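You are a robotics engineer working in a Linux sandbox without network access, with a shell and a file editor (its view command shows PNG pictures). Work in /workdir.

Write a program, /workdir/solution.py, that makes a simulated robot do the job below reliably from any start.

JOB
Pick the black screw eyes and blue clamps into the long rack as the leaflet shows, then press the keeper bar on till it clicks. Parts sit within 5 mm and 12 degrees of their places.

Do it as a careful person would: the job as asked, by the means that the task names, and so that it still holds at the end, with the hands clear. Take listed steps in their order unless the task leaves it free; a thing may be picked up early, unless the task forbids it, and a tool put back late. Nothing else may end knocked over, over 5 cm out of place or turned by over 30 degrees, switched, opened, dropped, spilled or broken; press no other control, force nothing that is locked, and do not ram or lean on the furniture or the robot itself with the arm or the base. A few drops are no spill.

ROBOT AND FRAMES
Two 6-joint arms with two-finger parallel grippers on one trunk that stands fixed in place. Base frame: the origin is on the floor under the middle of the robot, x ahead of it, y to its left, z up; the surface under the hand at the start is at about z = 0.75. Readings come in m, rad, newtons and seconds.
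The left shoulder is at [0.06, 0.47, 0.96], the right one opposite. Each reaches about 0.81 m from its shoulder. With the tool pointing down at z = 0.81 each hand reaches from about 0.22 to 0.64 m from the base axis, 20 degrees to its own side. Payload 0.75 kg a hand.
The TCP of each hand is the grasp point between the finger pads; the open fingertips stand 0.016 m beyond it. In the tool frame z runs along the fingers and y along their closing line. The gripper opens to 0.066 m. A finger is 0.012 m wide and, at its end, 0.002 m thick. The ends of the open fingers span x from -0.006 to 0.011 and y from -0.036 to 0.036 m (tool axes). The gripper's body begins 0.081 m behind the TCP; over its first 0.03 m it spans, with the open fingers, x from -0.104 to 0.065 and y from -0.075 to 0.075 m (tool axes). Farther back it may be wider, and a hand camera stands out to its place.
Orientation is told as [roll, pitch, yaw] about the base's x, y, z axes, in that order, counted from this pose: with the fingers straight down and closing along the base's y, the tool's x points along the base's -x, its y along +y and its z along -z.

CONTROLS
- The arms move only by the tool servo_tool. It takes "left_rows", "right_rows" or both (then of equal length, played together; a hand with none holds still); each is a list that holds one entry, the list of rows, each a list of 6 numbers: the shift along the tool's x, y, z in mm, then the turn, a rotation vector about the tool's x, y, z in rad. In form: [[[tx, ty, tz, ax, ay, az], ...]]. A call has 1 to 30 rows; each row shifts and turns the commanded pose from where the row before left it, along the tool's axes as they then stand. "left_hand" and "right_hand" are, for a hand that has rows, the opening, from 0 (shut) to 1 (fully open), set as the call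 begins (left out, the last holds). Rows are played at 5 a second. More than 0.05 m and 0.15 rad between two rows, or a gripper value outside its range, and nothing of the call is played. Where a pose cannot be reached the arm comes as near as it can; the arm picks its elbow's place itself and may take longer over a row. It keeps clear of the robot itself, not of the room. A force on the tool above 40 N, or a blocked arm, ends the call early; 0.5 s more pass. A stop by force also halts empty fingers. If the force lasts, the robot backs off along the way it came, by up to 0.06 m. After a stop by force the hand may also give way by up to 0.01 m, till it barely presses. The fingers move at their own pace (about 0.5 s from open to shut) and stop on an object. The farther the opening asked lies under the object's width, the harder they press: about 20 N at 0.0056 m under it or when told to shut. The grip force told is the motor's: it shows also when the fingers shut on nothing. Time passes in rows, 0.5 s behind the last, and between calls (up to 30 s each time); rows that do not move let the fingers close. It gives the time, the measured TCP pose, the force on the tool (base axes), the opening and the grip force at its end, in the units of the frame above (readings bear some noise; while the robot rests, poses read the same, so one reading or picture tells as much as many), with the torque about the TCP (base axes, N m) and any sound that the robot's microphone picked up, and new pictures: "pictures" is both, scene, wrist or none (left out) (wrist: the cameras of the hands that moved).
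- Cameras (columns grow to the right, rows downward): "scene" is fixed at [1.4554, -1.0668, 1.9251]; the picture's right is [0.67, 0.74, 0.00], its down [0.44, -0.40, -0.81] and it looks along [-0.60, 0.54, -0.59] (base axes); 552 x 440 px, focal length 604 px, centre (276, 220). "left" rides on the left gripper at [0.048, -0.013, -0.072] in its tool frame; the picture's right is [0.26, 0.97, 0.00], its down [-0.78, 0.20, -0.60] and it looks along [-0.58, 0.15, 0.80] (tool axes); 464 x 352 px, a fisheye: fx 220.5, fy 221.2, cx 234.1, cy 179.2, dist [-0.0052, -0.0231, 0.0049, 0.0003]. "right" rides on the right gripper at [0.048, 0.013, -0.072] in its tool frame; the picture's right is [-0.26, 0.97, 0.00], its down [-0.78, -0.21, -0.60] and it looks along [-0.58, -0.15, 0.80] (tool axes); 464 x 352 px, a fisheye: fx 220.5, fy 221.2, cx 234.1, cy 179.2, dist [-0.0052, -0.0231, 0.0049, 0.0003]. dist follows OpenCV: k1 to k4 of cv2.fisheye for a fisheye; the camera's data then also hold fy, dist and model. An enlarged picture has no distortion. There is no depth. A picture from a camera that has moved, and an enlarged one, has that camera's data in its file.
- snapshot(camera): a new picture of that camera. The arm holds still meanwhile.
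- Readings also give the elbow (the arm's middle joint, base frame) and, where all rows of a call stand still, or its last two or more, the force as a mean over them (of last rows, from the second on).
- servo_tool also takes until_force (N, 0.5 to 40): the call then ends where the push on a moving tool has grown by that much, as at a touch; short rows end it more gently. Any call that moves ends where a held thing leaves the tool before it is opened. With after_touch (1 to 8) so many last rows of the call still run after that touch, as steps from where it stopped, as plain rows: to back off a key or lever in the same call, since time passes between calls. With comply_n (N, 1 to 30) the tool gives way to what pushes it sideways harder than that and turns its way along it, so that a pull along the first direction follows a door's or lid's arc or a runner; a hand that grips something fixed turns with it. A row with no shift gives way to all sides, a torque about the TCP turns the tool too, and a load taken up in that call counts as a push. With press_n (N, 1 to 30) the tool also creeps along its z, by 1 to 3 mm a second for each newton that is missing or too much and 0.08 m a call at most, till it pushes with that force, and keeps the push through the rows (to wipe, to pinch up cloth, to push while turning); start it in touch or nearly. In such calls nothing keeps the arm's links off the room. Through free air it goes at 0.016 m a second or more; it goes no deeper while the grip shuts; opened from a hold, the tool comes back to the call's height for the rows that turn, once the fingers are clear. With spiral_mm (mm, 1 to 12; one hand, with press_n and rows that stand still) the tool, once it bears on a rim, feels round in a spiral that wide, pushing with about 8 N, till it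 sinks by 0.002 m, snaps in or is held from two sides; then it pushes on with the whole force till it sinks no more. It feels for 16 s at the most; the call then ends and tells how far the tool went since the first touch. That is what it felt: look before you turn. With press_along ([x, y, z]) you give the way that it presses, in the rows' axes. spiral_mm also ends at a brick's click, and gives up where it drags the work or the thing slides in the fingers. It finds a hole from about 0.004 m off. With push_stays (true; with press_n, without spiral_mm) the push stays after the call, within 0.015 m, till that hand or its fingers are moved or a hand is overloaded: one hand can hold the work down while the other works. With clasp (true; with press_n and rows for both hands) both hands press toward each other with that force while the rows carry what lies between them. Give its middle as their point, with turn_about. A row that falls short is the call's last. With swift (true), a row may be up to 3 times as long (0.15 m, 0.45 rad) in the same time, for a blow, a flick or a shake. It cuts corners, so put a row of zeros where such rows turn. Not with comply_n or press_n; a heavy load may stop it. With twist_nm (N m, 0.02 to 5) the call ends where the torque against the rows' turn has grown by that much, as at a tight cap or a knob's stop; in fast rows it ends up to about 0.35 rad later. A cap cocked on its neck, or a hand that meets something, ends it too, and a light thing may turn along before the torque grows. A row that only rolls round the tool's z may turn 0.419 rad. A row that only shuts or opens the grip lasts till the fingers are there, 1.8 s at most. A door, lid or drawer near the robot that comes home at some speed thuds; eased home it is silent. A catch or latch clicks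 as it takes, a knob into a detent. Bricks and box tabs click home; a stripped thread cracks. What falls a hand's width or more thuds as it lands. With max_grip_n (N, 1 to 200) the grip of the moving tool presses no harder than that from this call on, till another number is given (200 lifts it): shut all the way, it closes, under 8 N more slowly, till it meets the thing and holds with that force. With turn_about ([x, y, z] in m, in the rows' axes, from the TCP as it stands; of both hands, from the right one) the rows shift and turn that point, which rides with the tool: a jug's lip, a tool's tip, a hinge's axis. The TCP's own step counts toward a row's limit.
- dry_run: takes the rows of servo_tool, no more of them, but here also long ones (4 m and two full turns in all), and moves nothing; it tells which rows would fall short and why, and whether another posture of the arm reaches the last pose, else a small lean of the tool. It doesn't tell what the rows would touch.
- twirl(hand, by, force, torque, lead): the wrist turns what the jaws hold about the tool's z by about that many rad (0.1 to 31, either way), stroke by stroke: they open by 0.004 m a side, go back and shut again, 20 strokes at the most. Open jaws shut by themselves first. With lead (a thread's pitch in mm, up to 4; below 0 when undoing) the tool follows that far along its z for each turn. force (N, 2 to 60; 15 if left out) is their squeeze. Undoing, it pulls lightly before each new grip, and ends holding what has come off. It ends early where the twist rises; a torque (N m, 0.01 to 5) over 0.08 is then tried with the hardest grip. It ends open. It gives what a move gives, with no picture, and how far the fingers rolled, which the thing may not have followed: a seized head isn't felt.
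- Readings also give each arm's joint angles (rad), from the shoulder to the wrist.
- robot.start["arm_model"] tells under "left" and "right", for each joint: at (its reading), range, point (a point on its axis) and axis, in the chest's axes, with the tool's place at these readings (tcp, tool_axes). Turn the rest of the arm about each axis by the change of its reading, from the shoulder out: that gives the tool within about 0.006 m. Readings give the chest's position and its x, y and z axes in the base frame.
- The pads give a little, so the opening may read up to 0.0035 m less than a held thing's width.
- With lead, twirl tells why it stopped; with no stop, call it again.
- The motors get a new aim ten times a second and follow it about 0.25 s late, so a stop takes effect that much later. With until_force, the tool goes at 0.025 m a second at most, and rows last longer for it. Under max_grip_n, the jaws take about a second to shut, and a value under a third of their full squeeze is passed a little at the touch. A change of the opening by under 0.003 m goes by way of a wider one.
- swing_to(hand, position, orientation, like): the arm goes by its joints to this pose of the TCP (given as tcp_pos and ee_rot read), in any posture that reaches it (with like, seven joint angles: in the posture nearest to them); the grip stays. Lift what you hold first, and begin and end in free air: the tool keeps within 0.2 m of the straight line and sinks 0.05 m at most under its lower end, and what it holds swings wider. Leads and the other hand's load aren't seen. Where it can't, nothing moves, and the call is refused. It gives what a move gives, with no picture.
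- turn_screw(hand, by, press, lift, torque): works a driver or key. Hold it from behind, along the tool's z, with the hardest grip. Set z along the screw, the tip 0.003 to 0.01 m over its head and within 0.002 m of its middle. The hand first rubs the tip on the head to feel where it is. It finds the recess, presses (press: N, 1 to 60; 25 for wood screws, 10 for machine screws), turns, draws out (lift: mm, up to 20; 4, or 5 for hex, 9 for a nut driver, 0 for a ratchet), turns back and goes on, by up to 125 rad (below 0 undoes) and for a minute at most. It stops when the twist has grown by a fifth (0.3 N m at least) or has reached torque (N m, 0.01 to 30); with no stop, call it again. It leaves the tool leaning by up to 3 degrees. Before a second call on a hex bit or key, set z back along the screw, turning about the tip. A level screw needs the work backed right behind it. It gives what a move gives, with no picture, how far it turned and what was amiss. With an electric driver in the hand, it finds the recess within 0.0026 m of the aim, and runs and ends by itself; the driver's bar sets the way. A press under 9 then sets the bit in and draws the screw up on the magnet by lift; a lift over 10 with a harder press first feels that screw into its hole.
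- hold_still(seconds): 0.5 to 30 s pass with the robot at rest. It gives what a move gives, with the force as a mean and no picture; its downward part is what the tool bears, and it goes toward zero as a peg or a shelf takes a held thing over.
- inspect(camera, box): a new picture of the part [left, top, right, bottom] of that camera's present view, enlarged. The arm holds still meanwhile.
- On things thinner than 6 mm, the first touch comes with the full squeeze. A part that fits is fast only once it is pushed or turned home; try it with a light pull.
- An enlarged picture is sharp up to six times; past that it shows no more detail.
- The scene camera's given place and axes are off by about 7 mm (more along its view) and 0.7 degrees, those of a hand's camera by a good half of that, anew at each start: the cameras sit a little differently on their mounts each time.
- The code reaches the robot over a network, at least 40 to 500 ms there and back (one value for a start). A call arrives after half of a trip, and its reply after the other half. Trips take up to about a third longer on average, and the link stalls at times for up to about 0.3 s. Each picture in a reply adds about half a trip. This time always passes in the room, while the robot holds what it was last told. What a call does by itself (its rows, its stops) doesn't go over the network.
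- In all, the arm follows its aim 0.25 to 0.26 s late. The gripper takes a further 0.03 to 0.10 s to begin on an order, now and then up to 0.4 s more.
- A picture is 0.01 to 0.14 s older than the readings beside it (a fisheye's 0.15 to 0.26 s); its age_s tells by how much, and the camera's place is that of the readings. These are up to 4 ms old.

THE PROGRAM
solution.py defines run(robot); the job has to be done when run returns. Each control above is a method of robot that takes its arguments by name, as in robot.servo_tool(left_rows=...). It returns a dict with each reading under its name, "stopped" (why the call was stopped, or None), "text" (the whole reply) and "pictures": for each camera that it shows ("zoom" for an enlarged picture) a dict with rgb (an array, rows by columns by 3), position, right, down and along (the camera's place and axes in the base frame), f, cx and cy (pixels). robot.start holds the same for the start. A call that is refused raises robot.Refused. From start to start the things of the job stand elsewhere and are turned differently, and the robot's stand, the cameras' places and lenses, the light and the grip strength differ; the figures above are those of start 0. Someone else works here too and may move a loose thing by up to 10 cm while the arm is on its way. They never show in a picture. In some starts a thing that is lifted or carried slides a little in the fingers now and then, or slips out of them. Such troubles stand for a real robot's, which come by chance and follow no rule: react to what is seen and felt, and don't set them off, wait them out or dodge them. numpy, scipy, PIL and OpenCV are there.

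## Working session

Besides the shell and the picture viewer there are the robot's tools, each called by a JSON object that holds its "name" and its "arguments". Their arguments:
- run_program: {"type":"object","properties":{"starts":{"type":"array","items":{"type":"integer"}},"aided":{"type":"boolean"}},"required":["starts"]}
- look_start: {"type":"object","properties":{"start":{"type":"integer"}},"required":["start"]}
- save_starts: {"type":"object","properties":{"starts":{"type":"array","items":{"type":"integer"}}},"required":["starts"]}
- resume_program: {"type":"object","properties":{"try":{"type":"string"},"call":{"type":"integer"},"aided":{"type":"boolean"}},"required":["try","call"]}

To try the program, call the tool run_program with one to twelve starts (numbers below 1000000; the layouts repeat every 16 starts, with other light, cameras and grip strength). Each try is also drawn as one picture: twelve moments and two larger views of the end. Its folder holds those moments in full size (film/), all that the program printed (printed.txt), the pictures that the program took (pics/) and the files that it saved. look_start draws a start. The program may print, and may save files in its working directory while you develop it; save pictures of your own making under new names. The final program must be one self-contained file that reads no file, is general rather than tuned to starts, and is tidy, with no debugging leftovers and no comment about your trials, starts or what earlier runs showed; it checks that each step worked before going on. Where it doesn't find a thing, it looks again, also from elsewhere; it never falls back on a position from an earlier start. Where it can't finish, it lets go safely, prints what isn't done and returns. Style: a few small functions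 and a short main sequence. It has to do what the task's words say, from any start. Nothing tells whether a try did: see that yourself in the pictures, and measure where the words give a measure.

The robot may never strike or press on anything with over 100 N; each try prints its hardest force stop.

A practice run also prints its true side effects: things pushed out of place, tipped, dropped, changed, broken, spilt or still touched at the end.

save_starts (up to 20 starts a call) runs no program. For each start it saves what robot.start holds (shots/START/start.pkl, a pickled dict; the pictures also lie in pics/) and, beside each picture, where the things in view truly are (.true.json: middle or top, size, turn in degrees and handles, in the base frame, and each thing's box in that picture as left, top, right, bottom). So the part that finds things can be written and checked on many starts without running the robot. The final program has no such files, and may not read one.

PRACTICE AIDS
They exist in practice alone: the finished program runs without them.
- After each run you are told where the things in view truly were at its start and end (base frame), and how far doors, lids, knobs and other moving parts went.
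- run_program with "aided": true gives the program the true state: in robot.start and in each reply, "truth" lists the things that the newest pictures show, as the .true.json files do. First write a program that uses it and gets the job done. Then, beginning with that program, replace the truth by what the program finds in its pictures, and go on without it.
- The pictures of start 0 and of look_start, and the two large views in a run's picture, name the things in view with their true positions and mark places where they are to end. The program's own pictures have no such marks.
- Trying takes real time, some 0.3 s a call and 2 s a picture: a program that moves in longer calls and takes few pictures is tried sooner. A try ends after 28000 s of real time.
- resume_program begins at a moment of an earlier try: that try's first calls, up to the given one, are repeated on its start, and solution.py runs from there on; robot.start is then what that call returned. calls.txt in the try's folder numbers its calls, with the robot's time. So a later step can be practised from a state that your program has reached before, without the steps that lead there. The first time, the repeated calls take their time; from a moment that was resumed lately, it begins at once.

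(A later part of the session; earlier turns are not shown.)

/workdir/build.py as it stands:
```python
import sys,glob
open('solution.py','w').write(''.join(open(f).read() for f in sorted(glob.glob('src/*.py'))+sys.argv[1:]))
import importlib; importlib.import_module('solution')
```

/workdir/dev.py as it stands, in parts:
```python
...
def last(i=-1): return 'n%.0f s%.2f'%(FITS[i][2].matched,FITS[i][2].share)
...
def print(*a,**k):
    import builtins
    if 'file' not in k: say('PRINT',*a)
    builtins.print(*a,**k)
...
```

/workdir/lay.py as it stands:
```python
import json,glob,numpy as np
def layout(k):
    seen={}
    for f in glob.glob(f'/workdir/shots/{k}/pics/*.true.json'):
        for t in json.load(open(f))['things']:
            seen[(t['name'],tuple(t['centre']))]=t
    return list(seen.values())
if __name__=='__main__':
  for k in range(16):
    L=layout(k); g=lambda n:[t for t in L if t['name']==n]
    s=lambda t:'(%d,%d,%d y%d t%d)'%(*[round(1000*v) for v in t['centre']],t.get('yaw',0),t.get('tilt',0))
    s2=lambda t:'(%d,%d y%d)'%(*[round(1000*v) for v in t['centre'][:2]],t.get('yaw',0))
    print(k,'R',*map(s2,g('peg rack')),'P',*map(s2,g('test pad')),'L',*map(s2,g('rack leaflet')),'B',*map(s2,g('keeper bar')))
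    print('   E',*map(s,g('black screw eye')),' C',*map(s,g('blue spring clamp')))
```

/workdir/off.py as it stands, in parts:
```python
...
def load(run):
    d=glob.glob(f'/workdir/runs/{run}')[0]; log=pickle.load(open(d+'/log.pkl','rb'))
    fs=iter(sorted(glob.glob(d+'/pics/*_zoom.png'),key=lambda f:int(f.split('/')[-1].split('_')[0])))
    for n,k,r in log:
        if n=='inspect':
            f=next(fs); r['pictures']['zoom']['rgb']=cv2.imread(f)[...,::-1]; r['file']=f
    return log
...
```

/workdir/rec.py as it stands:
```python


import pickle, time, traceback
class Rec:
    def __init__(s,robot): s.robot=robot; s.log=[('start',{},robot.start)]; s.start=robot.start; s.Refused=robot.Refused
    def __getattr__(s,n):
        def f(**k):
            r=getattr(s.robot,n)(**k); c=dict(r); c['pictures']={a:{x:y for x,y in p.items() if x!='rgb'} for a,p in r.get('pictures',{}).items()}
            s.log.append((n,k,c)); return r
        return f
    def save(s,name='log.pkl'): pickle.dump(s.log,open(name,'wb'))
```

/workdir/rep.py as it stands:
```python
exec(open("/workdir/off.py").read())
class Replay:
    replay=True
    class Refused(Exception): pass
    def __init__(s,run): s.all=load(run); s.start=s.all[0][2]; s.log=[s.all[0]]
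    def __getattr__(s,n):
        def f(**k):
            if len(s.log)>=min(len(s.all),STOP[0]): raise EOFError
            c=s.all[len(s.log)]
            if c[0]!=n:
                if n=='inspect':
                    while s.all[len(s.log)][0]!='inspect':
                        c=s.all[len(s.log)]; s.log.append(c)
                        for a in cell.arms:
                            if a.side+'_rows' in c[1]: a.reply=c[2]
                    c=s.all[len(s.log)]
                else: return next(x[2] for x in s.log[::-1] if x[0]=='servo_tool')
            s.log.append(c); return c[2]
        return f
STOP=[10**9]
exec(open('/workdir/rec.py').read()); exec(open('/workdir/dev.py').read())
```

```bash
cd /workdir && export OMP_NUM_THREADS=1 OPENBLAS_NUM_THREADS=1; printf '%s\n' "0 slip" "1 move" "2 rack" 4 6 7 9 10 11 12 13 14 15 | timeout 570 xargs -P2 -L1 python mock.py 2>&1 | cut -c1-150; grep -h "plan_with" tmp/mock7.txt | cut -c1-130
```

```text
Setback: a black screw eye has moved.
The rack is filled and the keeper bar is on.
1 calls 442 cpu 50
Setback: the left arm was stopped: left the tool.
Setback: the blue clamp is not in the fingers.
Setback: no loose blue clamp is in sight.
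Setback: the keeper bar and its seat are not both in sight.
The rack is filled and the keeper bar is on.
0 calls 479 cpu 60
Setback: the black screw eye and its seat are not both in sight.
The rack is filled and the keeper bar is on.
2 calls 429 cpu 44
Setback: there is no safe grip on a blue clamp.
Setback: there is no safe grip on a blue clamp.
Setback: there is no safe grip on a blue clamp.
Setback: there is no safe grip on a blue clamp.
Setback: there is no safe grip on a blue clamp.
Setback: there is no safe grip on a blue clamp.
Setback: there is no safe grip on a blue clamp.
Not done: 1 x blue clamp, 1 x keeper bar.
4 calls 363 cpu 45
The rack is filled and the keeper bar is on.
6 calls 378 cpu 41
Setback: the keeper bar and its seat are not both in sight.
The rack is filled and the keeper bar is on.
9 calls 389 cpu 41
Setback: the black screw eye does not go into its seat.
Setback: there is no safe grip on a keeper bar.
Setback: there is no safe grip on a keeper bar.
Setback: there is no safe grip on a keeper bar.
Setback: there is no safe grip on a keeper bar.
Setback: there is no safe grip on a keeper bar.
Setback: there is no safe grip on a keeper bar.
Not done: 1 x keeper bar.
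7 calls 705 cpu 78
The rack is filled and the keeper bar is on.
11 calls 294 cpu 33
Setback: the keeper bar and its seat are not both in sight.
The rack is filled and the keeper bar is on.
12 calls 472 cpu 55
The rack is filled and the keeper bar is on.
13 calls 308 cpu 31
The rack is filled and the keeper bar is on.
10 calls 1041 cpu 138
The rack is filled and the keeper bar is on.
14 calls 354 cpu 39
The rack is filled and the keeper bar is on.
15 calls 307 cpu 31
[69]  plan_with plan 1.0 L grip<-35.0 0.0 -1.8|-0.0 -10.0 -0.0> to<468.3 15.3 777.8|3.0 0.0 0.0> 
[69]  plan_with plan 0.0 R grip<-35.0 0.0 -2.7|0.0 0.0 -0.0> to<470.8 -31.7 777.8|3.0 0.0 0.0> 
[77]  plan_with plan 2.6 R grip<-35.0 0.0 -2.7|0.0 0.0 -0.0> to<471.0 -31.6 777.8|3.0 0.0 0.0> 
[94]  plan_with plan 0.0 L grip<-35.0 0.0 -2.7|0.0 0.0 -0.0> to<466.1 62.1 777.8|3.0 0.0 0.0> 
[94]  plan_with plan 3.8 R grip<-35.0 0.0 -1.0|-0.0 -20.0 -0.0> to<468.6 15.1 777.8|3.0 0.0 0.0> 
[102]  plan_with plan 1.7 L grip<-35.0 0.0 -2.7|0.0 0.0 -0.0> to<466.7 62.4 777.8|3.0 0.0 0.0> 
[118]  plan_with plan 0.7 L grip<-35.0 -0.4 -2.7|0.0 0.0 -9.0> to<469.0 14.9 777.8|3.0 0.0 0.0> 
[118]  plan_with plan inf 
[126]  plan_with plan 0.1 L grip<-35.0 -0.4 -2.7|0.0 0.0 -9.0> to<469.0 14.9 777.8|3.0 0.0 0.0> 
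[276]  plan_with plan 1.7 L grip<-35.0 0.0 -1.8|-0.0 -10.0 -0.0> to<468.7 15.2 777.8|3.0 0.0 0.0> 
[276]  plan_with plan inf 
[284]  plan_with plan 0.8 L grip<-35.0 0.0 -1.8|-0.0 -10.0 -0.0> to<468.7 15.2 777.8|3.0 0.0 0.0> 
[300]  plan_with plan 15.8 L grip<-2.5 1.2 -0.0|-165.3 0.0 90.0> to<318.4 -229.9 775.2|0.0 0.0 42.0> 
[300]  plan_with plan 15.8 R grip<-2.5 1.2 -0.0|-165.3 0.0 90.0> to<318.4 -229.9 775.2|0.0 0.0 42.0> 
[308]  plan_with plan 15.8 L grip<-2.5 1.2 -0.0|-165.3 0.0 90.0> to<318.4 -229.9 775.2|0.0 0.0 42.0> 
[323]  plan_with plan inf 
[323]  plan_with plan 0.0 R grip<-17.4 -13.1 -0.5|14.7 0.0 -0.0> to<431.3 -97.0 773.0|3.0 0.0 0.0> 
[331]  plan_with plan 0.0 R grip<-17.4 -13.1 -0.5|14.7 0.0 -0.0> to<431.3 -97.0 773.0|3.0 0.0 0.0> 
[347]  plan_with plan 6.5 L grip<-17.4 -13.0 0.3|16.5 -9.8 -10.2> to<312.3 -113.5 766.9|-120.0 0.0 0.0> cpu2
[347]  plan_with plan 0.0 R grip<-17.4 13.1 -0.5|-14.7 0.0 -0.0> to<433.7 -151.2 773.0|2.9 0.0 0.0> 
[355]  plan_with plan 0.0 R grip<-17.4 13.1 -0.5|-14.7 0.0 -0.0> to<433.7 -151.2 773.0|2.9 0.0 0.0> 
[371]  plan_with plan inf 
[371]  plan_with plan 0.0 R grip<-17.4 -13.1 -0.5|14.7 0.0 -0.0> to<436.5 -205.1 773.0|2.9 0.0 0.0> 
[381]  plan_with plan 0.0 R grip<-17.4 -13.1 -0.5|14.7 0.0 -0.0> to<436.7 -205.4 773.0|3.0 0.0 0.0> 
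[429]  plan_with plan inf 
[429]  plan_with plan 1268.5 R grip<30.0 -1.2 2.7|180.0 0.0 -24.0> to<314.3 -109.9 769.0|90.0 0.0 0.0> 
[485]  plan_with plan inf 
[485]  plan_with plan 1429.3 R grip<-54.0 0.8 2.9|0.0 0.0 -16.0> to<313.5 -110.5 769.0|90.0 0.0 0.0> 
[540]  plan_with plan inf 
[540]  plan_with plan 1221.1 R grip<-54.0 -1.2 2.7|0.0 0.0 24.0> to<313.7 -110.3 769.0|90.0 0.0 0.0> 
[594]  plan_with plan inf 
[594]  plan_with plan 1284.6 R grip<-54.0 1.7 3.9|6.2 -13.7 -24.7> to<313.6 -110.2 769.0|90.0 0.0 0.0> 
[648]  plan_with plan inf 
[648]  plan_with plan 1293.6 R grip<54.0 -2.2 5.0|13.2 27.2 27.2> to<313.3 -110.3 769.0|90.0 0.0 0.0> 
[703]  plan_with plan inf 
[703]  plan_with plan 1298.4 R grip<-54.0 1.7 3.9|6.2 -13.7 -24.7> to<313.4 -110.2 769.0|90.0 0.0 0.0> 
```

```bash
cd /workdir && grep -h "plan_with\|examine" tmp/mock10.txt | cut -c1-130 | sed -n 22,34p; grep -B6 "insert FAILED" tmp/mock9.txt | cut -c1-150; python build.py rec.py dev.py
```

```text
[171]  examine L seated=False <-14.0 -23.7 5.9|-1.1 0.2 0.1> 
[175]  examine L seated=False <-14.0 -23.7 6.0|-1.1 0.2 0.2> 
[175]  plan_with plan 0.0 L grip<-17.4 -13.1 -0.5|14.7 0.0 -0.0> to<369.8 57.7 773.0|-0.1 0.0 0.0> 
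[175]  plan_with plan 0.9 R grip<-17.4 -13.1 0.4|14.7 -10.0 -0.0> to<369.8 57.7 773.0|-0.1 0.0 0.0> 
[183]  plan_with plan 0.0 L grip<-17.4 -13.1 -0.5|14.7 0.0 -0.0> to<369.8 57.8 773.0|-0.0 0.0 0.0> 
[195]  examine L seated=True <-17.8 -22.0 5.9|0.3 0.2 -0.0> 
[199]  examine L seated=False <-131.9 65.8 -0.4|-88.9 0.1 1.3> 
[199]  plan_with plan 0.0 L grip<-17.4 13.1 -0.5|-14.7 0.0 -0.0> to<369.7 3.7 773.0|-0.1 0.0 0.0> 
[199]  plan_with plan 334.1 R grip<-17.4 -13.3 1.2|18.3 19.7 10.6> to<369.6 -50.3 773.0|-0.1 0.0 0.0> 
[207]  plan_with plan 0.0 L grip<-17.4 13.1 -0.5|-14.7 0.0 -0.0> to<369.7 3.7 773.0|-0.1 0.0 0.0> 
[220]  examine L seated=True <-18.3 -75.7 7.2|0.2 0.3 0.4> 
[224]  examine L seated=False <-99.4 -17.9 0.0|-105.0 0.3 1.7> 
[224]  plan_with plan 0.0 L grip<-17.4 13.1 -0.5|-14.7 0.0 -0.0> to<369.5 -49.9 773.0|-0.0 0.0 0.0> 
[283]   settle True x1 z787 [ 0.5 -0.5  0.7] 
[285]   settle True x1 z837 [ 0.   0.4 -0.3] 
[286]   check_hold w17.5 grip<7.5 -0.9 -3.9|-0.3 0.7 -3.7> n93 s0.99 rack True n64 s0.94 
[286]  plan_with plan 0.0 L grip<8.0 -0.3 -4.0|0.0 0.0 -5.0> to<462.9 217.6 815.0|90.0 0.0 0.0> 
[286]  insert L <26.0 88.0 48.0|90.0 0.0 0.0>
[288]   check_hold w17.5 grip<7.6 -0.9 -3.7|-0.3 0.6 -4.0> n87 s0.94 rack False n30 s0.97 
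[288]   insert FAILED the keeper bar and its seat are not both in sight
```

{"name": "run_program", "arguments": {"starts": [8,1,3], "aided": true}}

```text
start 8: the program ran to its end; ended at 1201 s after 777 calls; force stops 4, the hardest at 40 N; side effects: none; picture: runs/019_start8/film.png
truly, at the start (base frame, m): peg rack middle [0.438, 0.18, 0.789], turned -90.0 degrees; black screw eye middle [0.441, 0.449, 0.764], turned 52.0 degrees; black screw eye middle [0.309, 0.409, 0.764], turned -98.0 degrees; black screw eye middle [0.464, -0.095, 0.764], turned 170.0 degrees; blue spring clamp middle [0.31, 0.039, 0.767], turned -176.0 degrees; blue spring clamp middle [0.307, 0.193, 0.767], turned 34.0 degrees; blue spring clamp middle [0.358, -0.077, 0.767], turned -1.0 degrees; keeper bar middle [0.475, 0.1, 0.775], turned -90.0 degrees; clamp lever middle [0.308, 0.054, 0.767], turned to -0.0 degrees (shut 0.0, open 27.0); clamp lever middle [0.358, -0.093, 0.767], turned to -0.0 degrees (shut 0.0, open 27.0); clamp lever middle [0.316, 0.18, 0.767], turned to -0.0 degrees (shut 0.0, open 27.0); test pad middle [0.39, 0.18, 0.755], turned -90.0 degrees; clamp tray middle [0.562, 0.41, 0.766], turned -90.0 degrees; eye tray middle [0.562, 0.565, 0.766], turned -90.0 degrees; rack leaflet middle [0.381, -0.387, 0.883], turned -92.0 degrees; spring clamp middle [0.697, 0.04, 0.796], turned 60.0 degrees
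truly, at the end (base frame, m): peg rack middle [0.434, 0.188, 0.789], turned -91.0 degrees; black screw eye middle [0.437, 0.276, 0.778], turned 179.0 degrees; black screw eye middle [0.436, 0.229, 0.778], turned 180.0 degrees; black screw eye middle [0.438, 0.322, 0.778], turned 179.0 degrees; blue spring clamp middle [0.417, 0.174, 0.773], turned 0.0 degrees; blue spring clamp middle [0.419, 0.121, 0.773], turned -1.0 degrees; blue spring clamp middle [0.313, -0.073, 0.767], turned -138.0 degrees; keeper bar middle [0.47, 0.107, 0.775], turned -90.0 degrees; rack leaflet middle [0.381, -0.387, 0.883], turned -92.0 degrees
truly, parts that move: clamp lever turns from 0 (shut) to 27 (open) degrees: -0 at the start, -0 to -0 on the way, -0 at the end; clamp lever turns from 0 (shut) to 27 (open) degrees: -0 at the start, -0 to -0 on the way, -0 at the end; clamp lever turns from 0 (shut) to 27 (open) degrees: -0 at the start, -0 to -0 on the way, -0 at the end; clamp lever turns from 0 (shut) to 27 (open) degrees: -0 at the start, -0 to -0 on the way, -0 at the end; clamp lever turns from 0 (shut) to 27 (open) degrees: -0 at the start, -0 to -0 on the way, -0 at the end; clamp lever turns from 0 (shut) to 27 (open) degrees: -0 at the start, -0 to -0 on the way, -0 at the end; clamp lever turns from 0 (shut) to 27 (open) degrees: -0 at the start, -0 to -0 on the way, -0 at the end; clamp lever turns from 0 (shut) to 27 (open) degrees: -0 at the start, -0 to -0 on the way, -0 at the end
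Setback: the blue clamp does not go into its seat.
Setback: the right arm was stopped: stopped in row 6 (right hand): the force on the tool passed its limit at 40 N (the readings are from after the stop); the commanded pose is now the measured one.
Setback: the left arm was stopped: stopped in row 2 (left hand): the force on the tool passed its limit at 40 N (the readings are from after the stop); the commanded pose is now the measured one.
Setback: the left arm was stopped: stopped in row 3 (left hand): the force on the tool passed its limit at 40 N (the readings are from after the stop); the commanded pose is now the measured one.
Setback: the left arm was stopped: stopped in row 6 (left hand): the force on the tool passed its limit at 40 N (the readings are from after the stop); the commanded pose is now the measured one.
Setback: the rack was not found.
Setback: the rack was not found.
Setback: the rack was not found.
Setback: the rack was not found.
Not done: 3 x black screw eye, 3 x blue clamp, 1 x keeper bar.

start 1: the program ran to its end; ended at 1026 s after 576 calls; force stops 0; side effects: test clamp on the floor; picture: runs/019_start1/film.png
truly, at the start (base frame, m): peg rack middle [0.481, 0.014, 0.789], turned -91.0 degrees; black screw eye middle [0.484, 0.326, 0.759], turned -94.0 degrees; black screw eye middle [0.403, 0.321, 0.76], turned 107.0 degrees; black screw eye middle [0.398, 0.155, 0.764], turned 91.0 degrees; blue spring clamp middle [0.32, -0.165, 0.767], turned 142.0 degrees; blue spring clamp middle [0.35, 0.003, 0.767], turned 72.0 degrees; blue spring clamp middle [0.444, -0.214, 0.767], turned -67.0 degrees; keeper bar middle [0.515, -0.067, 0.775], turned -91.0 degrees; clamp lever middle [0.329, -0.152, 0.767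], turned to -0.0 degrees (shut 0.0, open 27.0); clamp lever middle [0.365, -0.001, 0.767], turned to -0.0 degrees (shut 0.0, open 27.0); clamp lever middle [0.43, -0.221, 0.767], turned to -0.0 degrees (shut 0.0, open 27.0); test pad middle [0.433, 0.015, 0.755], turned -91.0 degrees; clamp tray middle [0.612, 0.26, 0.766], turned -90.0 degrees; eye tray middle [0.612, 0.415, 0.766], turned -90.0 degrees
truly, at the end (base frame, m): peg rack middle [0.472, -0.001, 0.789], turned -91.0 degrees; black screw eye middle [0.477, 0.134, 0.778], turned 179.0 degrees; black screw eye middle [0.475, 0.088, 0.778], turned 180.0 degrees; black screw eye middle [0.474, 0.04, 0.778], turned 178.0 degrees; blue spring clamp middle [0.141, -0.174, 0.006], turned 102.0 degrees; blue spring clamp middle [0.455, -0.123, 0.773], turned 0.0 degrees; blue spring clamp middle [0.453, -0.071, 0.773], turned -1.0 degrees; keeper bar middle [0.508, -0.081, 0.775], turned -91.0 degrees; rack leaflet middle [0.441, -0.535, 0.883], turned -88.0 degrees
truly, parts that move: clamp lever turns from 0 (shut) to 27 (open) degrees: -0 at the start, -0 to -0 on the way, -0 at the end; clamp lever turns from 0 (shut) to 27 (open) degrees: -0 at the start, -0 to -0 on the way, -0 at the end; clamp lever turns from 0 (shut) to 27 (open) degrees: -0 at the start, -0 to -0 on the way, -0 at the end; clamp lever turns from 0 (shut) to 27 (open) degrees: -0 at the start, -0 to -0 on the way, -0 at the end; clamp lever turns from 0 (shut) to 27 (open) degrees: -0 at the start, -0 to -0 on the way, -0 at the end; clamp lever turns from 0 (shut) to 27 (open) degrees: -0 at the start, -0 to -0 on the way, -0 at the end; clamp lever turns from 0 (shut) to 27 (open) degrees: -0 at the start, -0 to -0 on the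 way, -0 at the end; clamp lever turns from 0 (shut) to 27 (open) degrees: -0 at the start, -0 to -0 on the way, -0 at the end
Setback: the right arm was stopped: out of reach.
Setback: the right arm was stopped: out of reach.
Setback: no loose blue clamp is in sight.
Setback: no loose blue clamp is in sight.
Setback: no loose blue clamp is in sight.
Setback: no loose blue clamp is in sight.
Setback: no loose blue clamp is in sight.
Setback: no loose blue clamp is in sight.
Not done: 1 x blue clamp, 1 x keeper bar.

start 3: the program ran to its end; ended at 1104 s after 797 calls; force stops 0; side effects: none; picture: runs/019_start3/film.png
truly, at the start (base frame, m): peg rack middle [0.388, 0.13, 0.789], turned -90.0 degrees; black screw eye middle [0.327, 0.477, 0.753], turned 49.0 degrees; black screw eye middle [0.3, 0.339, 0.764], turned -174.0 degrees; black screw eye middle [0.229, 0.017, 0.764], turned 51.0 degrees; blue spring clamp middle [0.236, 0.168, 0.767], turned 169.0 degrees; blue spring clamp middle [0.207, 0.109, 0.752], turned 73.0 degrees; blue spring clamp middle [0.313, -0.106, 0.767], turned 30.0 degrees; keeper bar middle [0.425, 0.05, 0.775], turned -90.0 degrees; clamp lever middle [0.322, -0.12, 0.767], turned to -0.0 degrees (shut 0.0, open 27.0); test pad middle [0.34, 0.13, 0.755], turned -90.0 degrees; clamp lever middle [0.209, 0.114, 0.767], turned to -0.0 degrees (shut 0.0, open 27.0); clamp lever middle [0.238, 0.183, 0.767], turned to -0.0 degrees (shut 0.0, open 27.0); clamp tray middle [0.512, 0.36, 0.766], turned -90.0 degrees; spring clamp middle [0.647, -0.01, 0.796], turned 60.0 degrees; clamp lever middle [0.662, -0.017, 0.796], turned to -0.0 degrees (shut 0.0, open 27.0); screw eye middle [0.646, -0.117,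 0.793], turned -75.0 degrees
truly, at the end (base frame, m): peg rack middle [0.388, 0.125, 0.789], turned -90.0 degrees; black screw eye middle [0.389, 0.262, 0.778], turned -179.0 degrees; black screw eye middle [0.389, 0.167, 0.778], turned 179.0 degrees; black screw eye middle [0.39, 0.214, 0.778], turned 179.0 degrees; blue spring clamp middle [0.369, 0.06, 0.773], turned 0.0 degrees; blue spring clamp middle [0.207, 0.109, 0.752], turned 73.0 degrees; blue spring clamp middle [0.371, 0.113, 0.773], turned 1.0 degrees; keeper bar middle [0.424, 0.046, 0.775], turned -90.0 degrees; rack leaflet middle [0.332, -0.433, 0.883], turned -95.0 degrees
truly, parts that move: clamp lever turns from 0 (shut) to 27 (open) degrees: -0 at the start, -0 to -0 on the way, -0 at the end; clamp lever turns from 0 (shut) to 27 (open) degrees: -0 at the start, -0 to -0 on the way, -0 at the end; clamp lever turns from 0 (shut) to 27 (open) degrees: -0 at the start, -0 to -0 on the way, -0 at the end; clamp lever turns from 0 (shut) to 27 (open) degrees: -0 at the start, -0 to -0 on the way, -0 at the end; clamp lever turns from 0 (shut) to 27 (open) degrees: -0 at the start, -0 to -0 on the way, -0 at the end; clamp lever turns from 0 (shut) to 27 (open) degrees: -0 at the start, -0 to -0 on the way, -0 at the end; clamp lever turns from 0 (shut) to 27 (open) degrees: -0 at the start, -0 to -0 on the way, -0 at the end; clamp lever turns from 0 (shut) to 27 (open) degrees: -0 at the start, -0 to -0 on the way, -0 at the end
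Setback: a black screw eye is no longer where it was.
Setback: a blue clamp is no longer where it was.
Setback: a blue clamp is no longer where it was.
Setback: a blue clamp is no longer where it was.
Setback: a blue clamp is no longer where it was.
Setback: a blue clamp is no longer where it was.
Setback: a blue clamp is no longer where it was.
Setback: a blue clamp is no longer where it was.
Setback: a blue clamp is no longer where it was.
Not done: 1 x blue clamp, 1 x keeper bar.
```

```bash
cd /workdir; cat > brief.sh <<'E'
#!/bin/bash
# brief.sh RUN [from to] [pattern to drop]
awk -v a=${2:-0} -v b=${3:-99999} '{n=substr($1,2)+0; if(n>=a&&n<=b)print}' runs/$1/out.txt | grep -v "${4:-settle\|identify\|check_hold\|let_go\|insert \|pick \|misfit}" | sed 's/plan_with //; s/  */ /g' | cut -c1-135
E
chmod +x brief.sh; ./brief.sh 019_start8 0 520 | grep -v "False n.* s0.[0-3]" | head -90
```

```text
[8] learn L 43 True n605 s0.91 [ -9.7 -29.9 -4.5]
[8] find_rack <430.7 174.8 767.0|-1.6 0.0 0.0>n226 s0.34 
[12] learn L 4 True n422 s0.72 [-0.5 3.7 -1.7]
[19] learn R 52 True n500 s0.75 [-5.1 -7.9 -6.6]
[21] learn R 5 True n510 s0.75 [-1.1 1.8 2.6]
[21] find_furniture leaflet<384.0 -385.2 752.0|-1.5 0.0 0.0> pad<386.4 171.3 741.0|-1.2 0.0 0.0> foam<728.3 -12.7 760.0|-1.1 0.0 0.0> 
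[21] calibrate R
[33] calibrate L
[37] learn L 5 True n49 s0.74 [ 5.5 -4.5 0. ]
[46] survey
[72] find_furniture leaflet<373.3 -385.3 752.0|-2.3 0.0 0.0> pad<384.6 178.5 741.0|-0.2 0.0 0.0> foam<730.4 -0.9 760.0|0.2 0.0 0.0> 
[72] transfer eye<306.3 434.1 760.7|81.9 0.5 0.9>
[77] examine L seated=False <-125.1 252.1 -3.2|82.1 -1.1 2.7> 
[77] plan 1.0 L grip<-35.0 0.0 -1.7|0.0 0.0 -0.0> to<457.8 221.0 777.8|-0.2 0.0 0.0> 
[77] plan inf 
[85] plan 0.0 L grip<-35.0 0.0 -1.7|0.0 0.0 -0.0> to<456.7 220.6 777.8|0.1 0.0 0.0> 
[107] examine L seated=True <25.7 40.8 11.8|-1.1 2.2 3.8> 
[107] transfer eye<419.9 430.1 761.6|-128.6 1.8 3.6>
[111] examine L seated=False <-11.5 249.0 -3.1|-127.7 -0.1 -3.0> 
[111] plan 0.2 L grip<-35.0 0.0 -2.7|0.0 0.0 -0.0> to<457.5 267.2 777.8|-0.4 0.0 0.0> 
[111] plan inf 
[119] plan 0.2 L grip<-35.0 0.0 -2.7|0.0 0.0 -0.0> to<457.5 267.2 777.8|-0.4 0.0 0.0> 
[132] examine L seated=True <26.7 87.9 11.6|-1.3 1.4 -1.4> 
[132] transfer eye<478.8 -95.8 768.0|-10.7 0.3 1.5>
[139] examine R seated=False <51.5 -275.1 -2.0|-9.1 -1.6 3.3> 
[139] plan 14.8 L grip<-35.0 0.3 0.9|6.4 -19.0 -19.1> to<316.8 -19.0 763.8|60.0 0.0 0.0> 
[139] plan 5.7 R grip<-35.0 -0.3 -1.7|0.0 0.0 -9.0> to<347.1 -38.8 763.8|-30.0 0.0 0.0> 
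[150] learn R 3 True n60 s0.94 [-1.6 -2.9 -0.9]
[150] plan 4.5 R grip<-35.0 -0.3 -1.7|0.0 0.0 -9.0> to<391.8 -44.1 763.8|-60.0 0.0 0.0> 
[150] set_down R <374.3 -9.1 777.2|118.5 1.2 8.5>
[159] examine R seated=False <-39.4 -225.1 -2.0|-60.6 0.6 0.1> 
[159] transfer eye<392.5 -44.0 765.0|-60.7 0.6 0.1>
[167] examine L seated=False <-39.8 -225.7 -1.1|-60.7 -0.8 -0.1> 
[167] plan 0.0 L grip<-35.0 0.0 -2.7|0.0 0.0 -0.0> to<458.7 315.9 777.8|-0.2 0.0 0.0> 
[167] plan 4.0 R grip<-35.0 0.0 -2.7|0.0 0.0 -0.0> to<297.0 -68.8 763.8|-150.0 0.0 0.0> 
[177] plan 0.0 L grip<-35.0 0.0 -2.7|0.0 0.0 -0.0> to<458.3 316.8 777.8|-0.3 0.0 0.0> 
[198] examine L seated=True <26.5 134.1 11.3|-1.7 1.3 3.2> 
[198] transfer clamp<302.3 47.0 767.2|-175.5 1.4 -2.6>
[202] examine L seated=False <-127.7 -132.9 2.3|-175.4 -2.2 -0.4> 
[202] plan 0.0 L grip<-17.4 -13.1 -0.5|14.7 0.0 -0.0> to<414.2 158.2 773.0|-0.4 0.0 0.0> 
[202] plan 4.0 R grip<-17.4 13.1 -0.5|-14.7 0.0 -0.0> to<313.1 -59.5 766.9|30.0 0.0 0.0> 
[212] plan 0.3 L grip<-17.4 -13.1 -0.5|14.7 0.0 -0.0> to<415.5 158.7 773.0|-0.2 0.0 0.0> 
[228] examine L seated=True <-16.5 -21.3 7.1|0.3 1.0 -0.0> 
[228] transfer clamp<304.8 186.1 764.2|33.9 3.9 8.4>
[232] examine L seated=False <-125.0 5.2 0.1|33.9 1.5 1.4> 
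[232] plan 0.0 L grip<-17.4 -13.1 -0.5|14.7 0.0 -0.0> to<413.5 105.4 773.0|-0.3 0.0 0.0> 
[232] plan 8.0 R grip<-17.4 -13.1 2.0|14.7 -30.0 -0.0> to<413.5 105.4 773.0|-0.3 0.0 0.0> 
[240] plan 0.0 L grip<-17.4 -13.1 -0.5|14.7 0.0 -0.0> to<413.8 105.5 773.0|-0.3 0.0 0.0> 
[266] learn L 2 True n182 s0.94 [-2.4 3.9 0.1]
[268] examine L seated=False <-17.8 -71.5 11.3|-2.1 -2.5 12.1> 
[268] transfer clamp<414.9 104.9 778.3|-1.8 -2.5 12.1>
[272] examine L seated=False <-18.0 -71.4 11.8|-2.1 -1.9 10.8> 
[272] plan 0.4 L grip<-17.4 -13.1 -0.5|14.7 0.0 -0.0> to<415.1 100.2 773.0|0.4 0.0 0.0> 
[272] plan 3.7 R grip<-17.4 -13.1 0.3|12.9 -9.8 10.2> to<415.5 46.2 773.0|0.4 0.0 0.0> 
[282] plan 0.2 L grip<-17.4 -13.1 -0.5|14.7 0.0 -0.0> to<414.7 100.6 773.0|0.4 0.0 0.0> 
[318] transfer FAILED the blue clamp does not go into its seat
[318] PRINT Setback: the blue clamp does not go into its seat.
[318] empty_hands
[319] set_down L <393.7 88.6 790.3|-167.3 4.4 -9.1>
[327] learn L 15 True n333 s0.63 [-0.4 -5.4 0.4]
[327] find_rack <430.5 179.2 767.0|0.4 0.0 0.0>n194 s0.39 
[327] survey
[350] find_furniture leaflet<373.3 -382.7 752.0|-2.1 0.0 0.0> pad<383.1 181.3 741.0|-0.1 0.0 0.0> foam<728.6 1.7 760.0|0.1 0.0 0.0> 
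[350] transfer clamp<349.8 -81.3 768.3|-2.0 1.3 1.9>
[354] examine R seated=False <-82.3 -259.4 -0.7|-2.1 1.5 3.0> 
[354] plan 3.4 L grip<-17.4 13.1 0.3|-12.9 -9.8 -10.2> to<414.6 46.6 773.0|0.6 0.0 0.0> 
[354] plan 2.3 R grip<-17.4 -13.0 0.3|16.5 -9.8 -10.2> to<414.6 46.6 773.0|0.6 0.0 0.0> 
[365] plan 0.6 R grip<-17.4 -13.0 0.3|16.5 -9.8 -10.2> to<414.6 46.6 773.0|0.6 0.0 0.0> 
[369] transfer FAILED the right arm was stopped: stopped in row 6 (right hand): the force on the tool passed its limit at 40 N (the rea
[369] PRINT Setback: the right arm was stopped: stopped in row 6 (right hand): the force on the tool passed its limit at 40 N (the read
[369] empty_hands
[370] set_down R <326.7 -97.4 781.0|-165.5 9.2 6.9>
[381] learn L 15 True n341 s0.65 [-0.3 -4.6 0.2]
[381] find_rack <430.2 176.4 767.0|0.3 0.0 0.0>n200 s0.36 
[381] survey
[412] find_furniture leaflet<372.9 -384.0 752.0|-2.1 0.0 0.0> pad<383.1 179.6 741.0|-0.2 0.0 0.0> foam<728.6 -0.2 760.0|0.1 0.0 0.0> 
[412] transfer clamp<414.7 102.9 775.2|-1.3 0.5 9.3>
[418] examine L seated=False <-17.6 -73.1 11.4|-1.5 -2.0 11.0> 
[418] plan 1.4 L grip<-17.4 13.0 -0.5|-14.7 0.0 -10.0> to<414.4 99.9 773.0|0.4 0.0 0.0> 
[418] plan 4.1 R grip<-17.4 -13.1 0.4|14.7 -10.0 -0.0> to<414.8 45.9 773.0|0.4 0.0 0.0> 
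[427] plan 0.4 L grip<-17.4 13.0 -0.5|-14.7 0.0 -10.0> to<414.4 100.1 773.0|0.4 0.0 0.0> 
[445] examine L seated=True <-16.5 -75.1 7.4|-1.1 1.1 -0.5> 
[445] transfer clamp<352.1 -82.6 768.1|-0.9 0.7 1.3>
[451] examine R seated=False <-79.2 -258.4 1.4|-1.2 1.2 2.4> 
[451] plan 2.2 L grip<-17.4 13.1 0.3|-12.9 -9.8 -10.2> to<414.6 46.2 773.0|0.5 0.0 0.0> 
[451] plan 2.3 R grip<-17.4 -13.0 0.3|16.5 -9.8 -10.2> to<414.6 46.2 773.0|0.5 0.0 0.0> 
[459] examine L seated=False <-80.7 -258.6 1.0|-1.5 2.8 3.4> 
[459] plan 2.1 L grip<-17.4 13.1 0.3|-12.9 -9.8 -10.2> to<414.6 46.2 773.0|0.5 0.0 0.0> 
[467] plan 0.3 L grip<-17.4 13.1 0.3|-12.9 -9.8 -10.2> to<414.6 46.2 773.0|0.5 0.0 0.0> 
[505] examine L seated=False <-16.2 -129.2 9.0|-2.0 -3.1 6.1> 
```

```bash
cd /workdir && ./brief.sh 019_start8 233 296 "identify\|plan"; ./brief.sh 019_start8 355 372 "identify\|plan"; cat > tru.py <<'E'
import pickle,sys
log=pickle.load(open(f'runs/{sys.argv[1]}/log.pkl','rb')); last={}
for i,(n,k,r) in enumerate(log):
    for t in r.get('truth') or []:
        if t['name']==sys.argv[2]:
            v=([round(1000*c) for c in t['centre']],t.get('yaw'),t.get('tilt'))
            if str(v) not in last and int(sys.argv[3])<=i<=int(sys.argv[4]): print(i,*v,end=' | ')
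            last[str(v)]=1
print()
E
python tru.py 019_start8 "peg rack" 0 520; python tru.py 019_start8 "blue spring clamp" 233 296
```

```text
[234] settle True x1 z806 [-0.8 0.7 1.8] 
[236] settle True x1 z797 [-0.5 -0.1 -1.9] 
[237] settle True x1 z782 [-0.6 -0.6 -0.6] 
[239] settle True x1 z831 [0.3 0.7 2.3] 
[240] check_hold w2.1 grip<-17.7 -13.3 -0.6|15.1 1.0 -3.0> n60 s0.83 rack True n124 s0.82 
[240] insert L <-17.5 -75.9 6.0|-0.0 0.0 0.0>
[242] check_hold w2.1 grip<-17.1 -11.8 -2.7|14.6 -0.4 8.4> n62 s0.89 rack True n203 s0.82 
[243] settle True x1 z811 [-0.1 -0.7 -0.6] 
[246] settle True x3 z795 [-0.1 -0.2 0.4] 
[247] settle True x1 z787 [-0.3 -0.7 0.7] 
[248] check_hold w2.1 grip<-16.6 -11.4 -3.4|14.9 -13.1 8.5> n54 s0.77 rack True n146 s0.74 
[248] misfit 2.71 -1.2 <-1.0 -0.9 -2.1|-0.8 12.1 -3.6> 
[254] settle True x6 z793 [-0.3 -0.2 0.1] 
[255] settle True x1 z785 [ 0.4 -2.3 3.3] 
[256] check_hold w2.1 grip<-16.6 -11.4 -2.9|14.9 -11.5 8.2> n46 s0.67 rack True n155 s0.82 
[256] misfit 2.15 4.2 <0.8 -1.9 4.3|-0.2 -1.7 0.3> 
[260] settle True x4 z793 [ 0.1 -0.1 -0.3] 
[261] settle True x1 z785 [ 0.8 -0.6 2.3] 
[262] check_hold w2.1 grip<-16.5 -11.4 -2.5|15.0 -10.4 7.9> n45 s0.67 rack True n144 s0.76 
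[262] misfit 1.19 3.2 <1.0 -0.5 3.3|-0.2 -1.2 0.5> 
[262] let_go L
[264] settle True x1 z829 [ 0.1 -1.1 -0.3] 
[266] learn L 2 True n182 s0.94 [-2.4 3.9 0.1]
[268] examine L seated=False <-17.8 -71.5 11.3|-2.1 -2.5 12.1> 
[268] transfer clamp<414.9 104.9 778.3|-1.8 -2.5 12.1>
[272] examine L seated=False <-18.0 -71.4 11.8|-2.1 -1.9 10.8> 
[272] pick L clamp<414.6 104.6 778.8|-1.7 -1.9 10.8>
[274] settle True x1 z814 [1.5 0.9 1. ] 
[277] settle True x2 z805 [-0.4 0.7 -1.7] 
[279] settle True x2 z790 [-0.5 0.7 -0.8] 
[281] settle True x1 z839 [-0.5 0.5 -1.9] 
[282] check_hold w2.4 grip<-17.8 -12.8 1.3|16.5 -6.2 -5.2> n60 s0.79 rack True n240 s0.78 
[282] insert L <-17.5 -75.8 6.0|0.0 0.0 0.0>
[284] check_hold w2.4 grip<-17.3 -12.1 -2.0|14.3 1.4 8.8> n58 s0.89 rack True n209 s0.85 
[285] settle True x1 z811 [-0.5 0.3 -0.8] 
[286] settle True x1 z795 [ 0.2 0. -1. ] 
[287] settle True x1 z787 [ 1. -0.6 2.5] 
[288] check_hold w2.4 grip<-16.9 -11.7 -2.9|14.3 -12.0 8.7> n65 s0.94 rack True n139 s0.68 
[288] misfit 1.80 0.6 <0.3 -0.6 -0.3|-0.5 12.9 -3.3> 
[290] settle True x2 z793 [0.5 0.7 0.2] 
[291] settle True x1 z785 [ 0.7 -0.4 3.4] 
[292] check_hold w2.4 grip<-16.7 -11.7 -3.2|14.7 -12.2 8.5> n52 s0.76 rack True n144 s0.75 
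[292] misfit 1.23 4.8 <1.1 -0.4 4.8|-0.3 -0.0 -0.0> 
[293] settle True x1 z793 [-0.6 0.4 0.2] 
[294] settle True x1 z785 [ 2.2 -1.6 3.6] 
[295] check_hold w2.4 grip<-16.4 -11.7 -5.2|14.5 -5.9 10.8> n55 s0.85 rack True n152 s0.82 
[295] misfit 2.46 8.0 <1.1 -1.6 8.5|-0.2 -7.2 -1.0> 
[356] settle True x1 z805 [-1.5 -2. -3. ] 
[360] settle True x3 z796 [-0. 1.3 -0.2] 
[362] settle True x2 z781 [-0. -1.6 -0.7] 
[364] settle True x1 z831 [-0.3 0.1 0.3] 
[365] check_hold w2.4 grip<-18.5 -13.2 -1.5|14.1 -13.4 2.0> n51 s0.69 rack False n0 s0.00 
[365] insert R <-17.5 -129.8 6.0|0.0 0.0 0.0>
[367] check_hold w2.4 grip<-17.3 -14.0 1.9|16.7 4.1 -6.6> n64 s0.90 rack True n143 s0.78 
[369] settle FAILED the right arm was stopped: stopped in row 6 (right hand): the force on the tool passed its limit at 40 N (the readi
[369] insert FAILED the right arm was stopped: stopped in row 6 (right hand): the force on the tool passed its limit at 40 N (the readi
[369] transfer FAILED the right arm was stopped: stopped in row 6 (right hand): the force on the tool passed its limit at 40 N (the rea
[369] PRINT Setback: the right arm was stopped: stopped in row 6 (right hand): the force on the tool passed its limit at 40 N (the read
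[369] empty_hands
[370] set_down R <326.7 -97.4 781.0|-165.5 9.2 6.9>
0 [438, 180, 789] -90.0 0 | 223 [438, 181, 789] -90.0 0 | 263 [439, 175, 789] -89.0 0 | 516 [439, 176, 789] -89.0 0 | 517 [439, 177, 789] -90.0 0 | 
238 [307, 192, 767] 34.0 1 | 239 [307, 192, 820] 34.0 2 | 241 [419, 114, 803] 0.0 3 | 243 [420, 113, 799] 0.0 9 | 244 [421, 112, 784] 0.0 8 | 245 [419, 115, 784] 0.0 9 | 246 [420, 114, 784] 0.0 9 | 247 [420, 113, 776] 0.0 8 | 248 [420, 114, 776] 0.0 8 | 249 [419, 112, 787] -1.0 16 | 250 [420, 115, 787] 0.0 17 | 251 [420, 116, 788] 0.0 17 | 252 [419, 115, 788] 0.0 17 | 253 [420, 113, 788] 0.0 16 | 254 [420, 114, 788] 0.0 17 | 255 [420, 112, 783] 0.0 16 | 257 [421, 114, 787] 0.0 15 | 258 [421, 114, 788] 0.0 15 | 259 [421, 115, 788] 0.0 15 | 260 [420, 114, 787] 0.0 15 | 261 [421, 113, 782] 0.0 15 | 263 [422, 162, 773] 1.0 0 | 263 [422, 111, 777] 0.0 7 | 264 [422, 112, 777] -1.0 8 | 280 [423, 112, 778] -1.0 9 | 281 [422, 112, 826] -1.0 9 | 283 [421, 109, 811] 2.0 7 | 284 [421, 109, 810] 2.0 7 | 285 [422, 109, 797] 1.0 9 | 286 [422, 108, 780] 0.0 9 | 287 [423, 108, 776] 1.0 9 | 289 [421, 106, 786] 0.0 14 | 290 [422, 109, 786] 0.0 15 | 291 [423, 108, 782] 0.0 15 | 293 [421, 109, 786] 1.0 15 | 294 [424, 107, 782] 1.0 15 | 296 [422, 110, 780] 1.0 13 | 
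```

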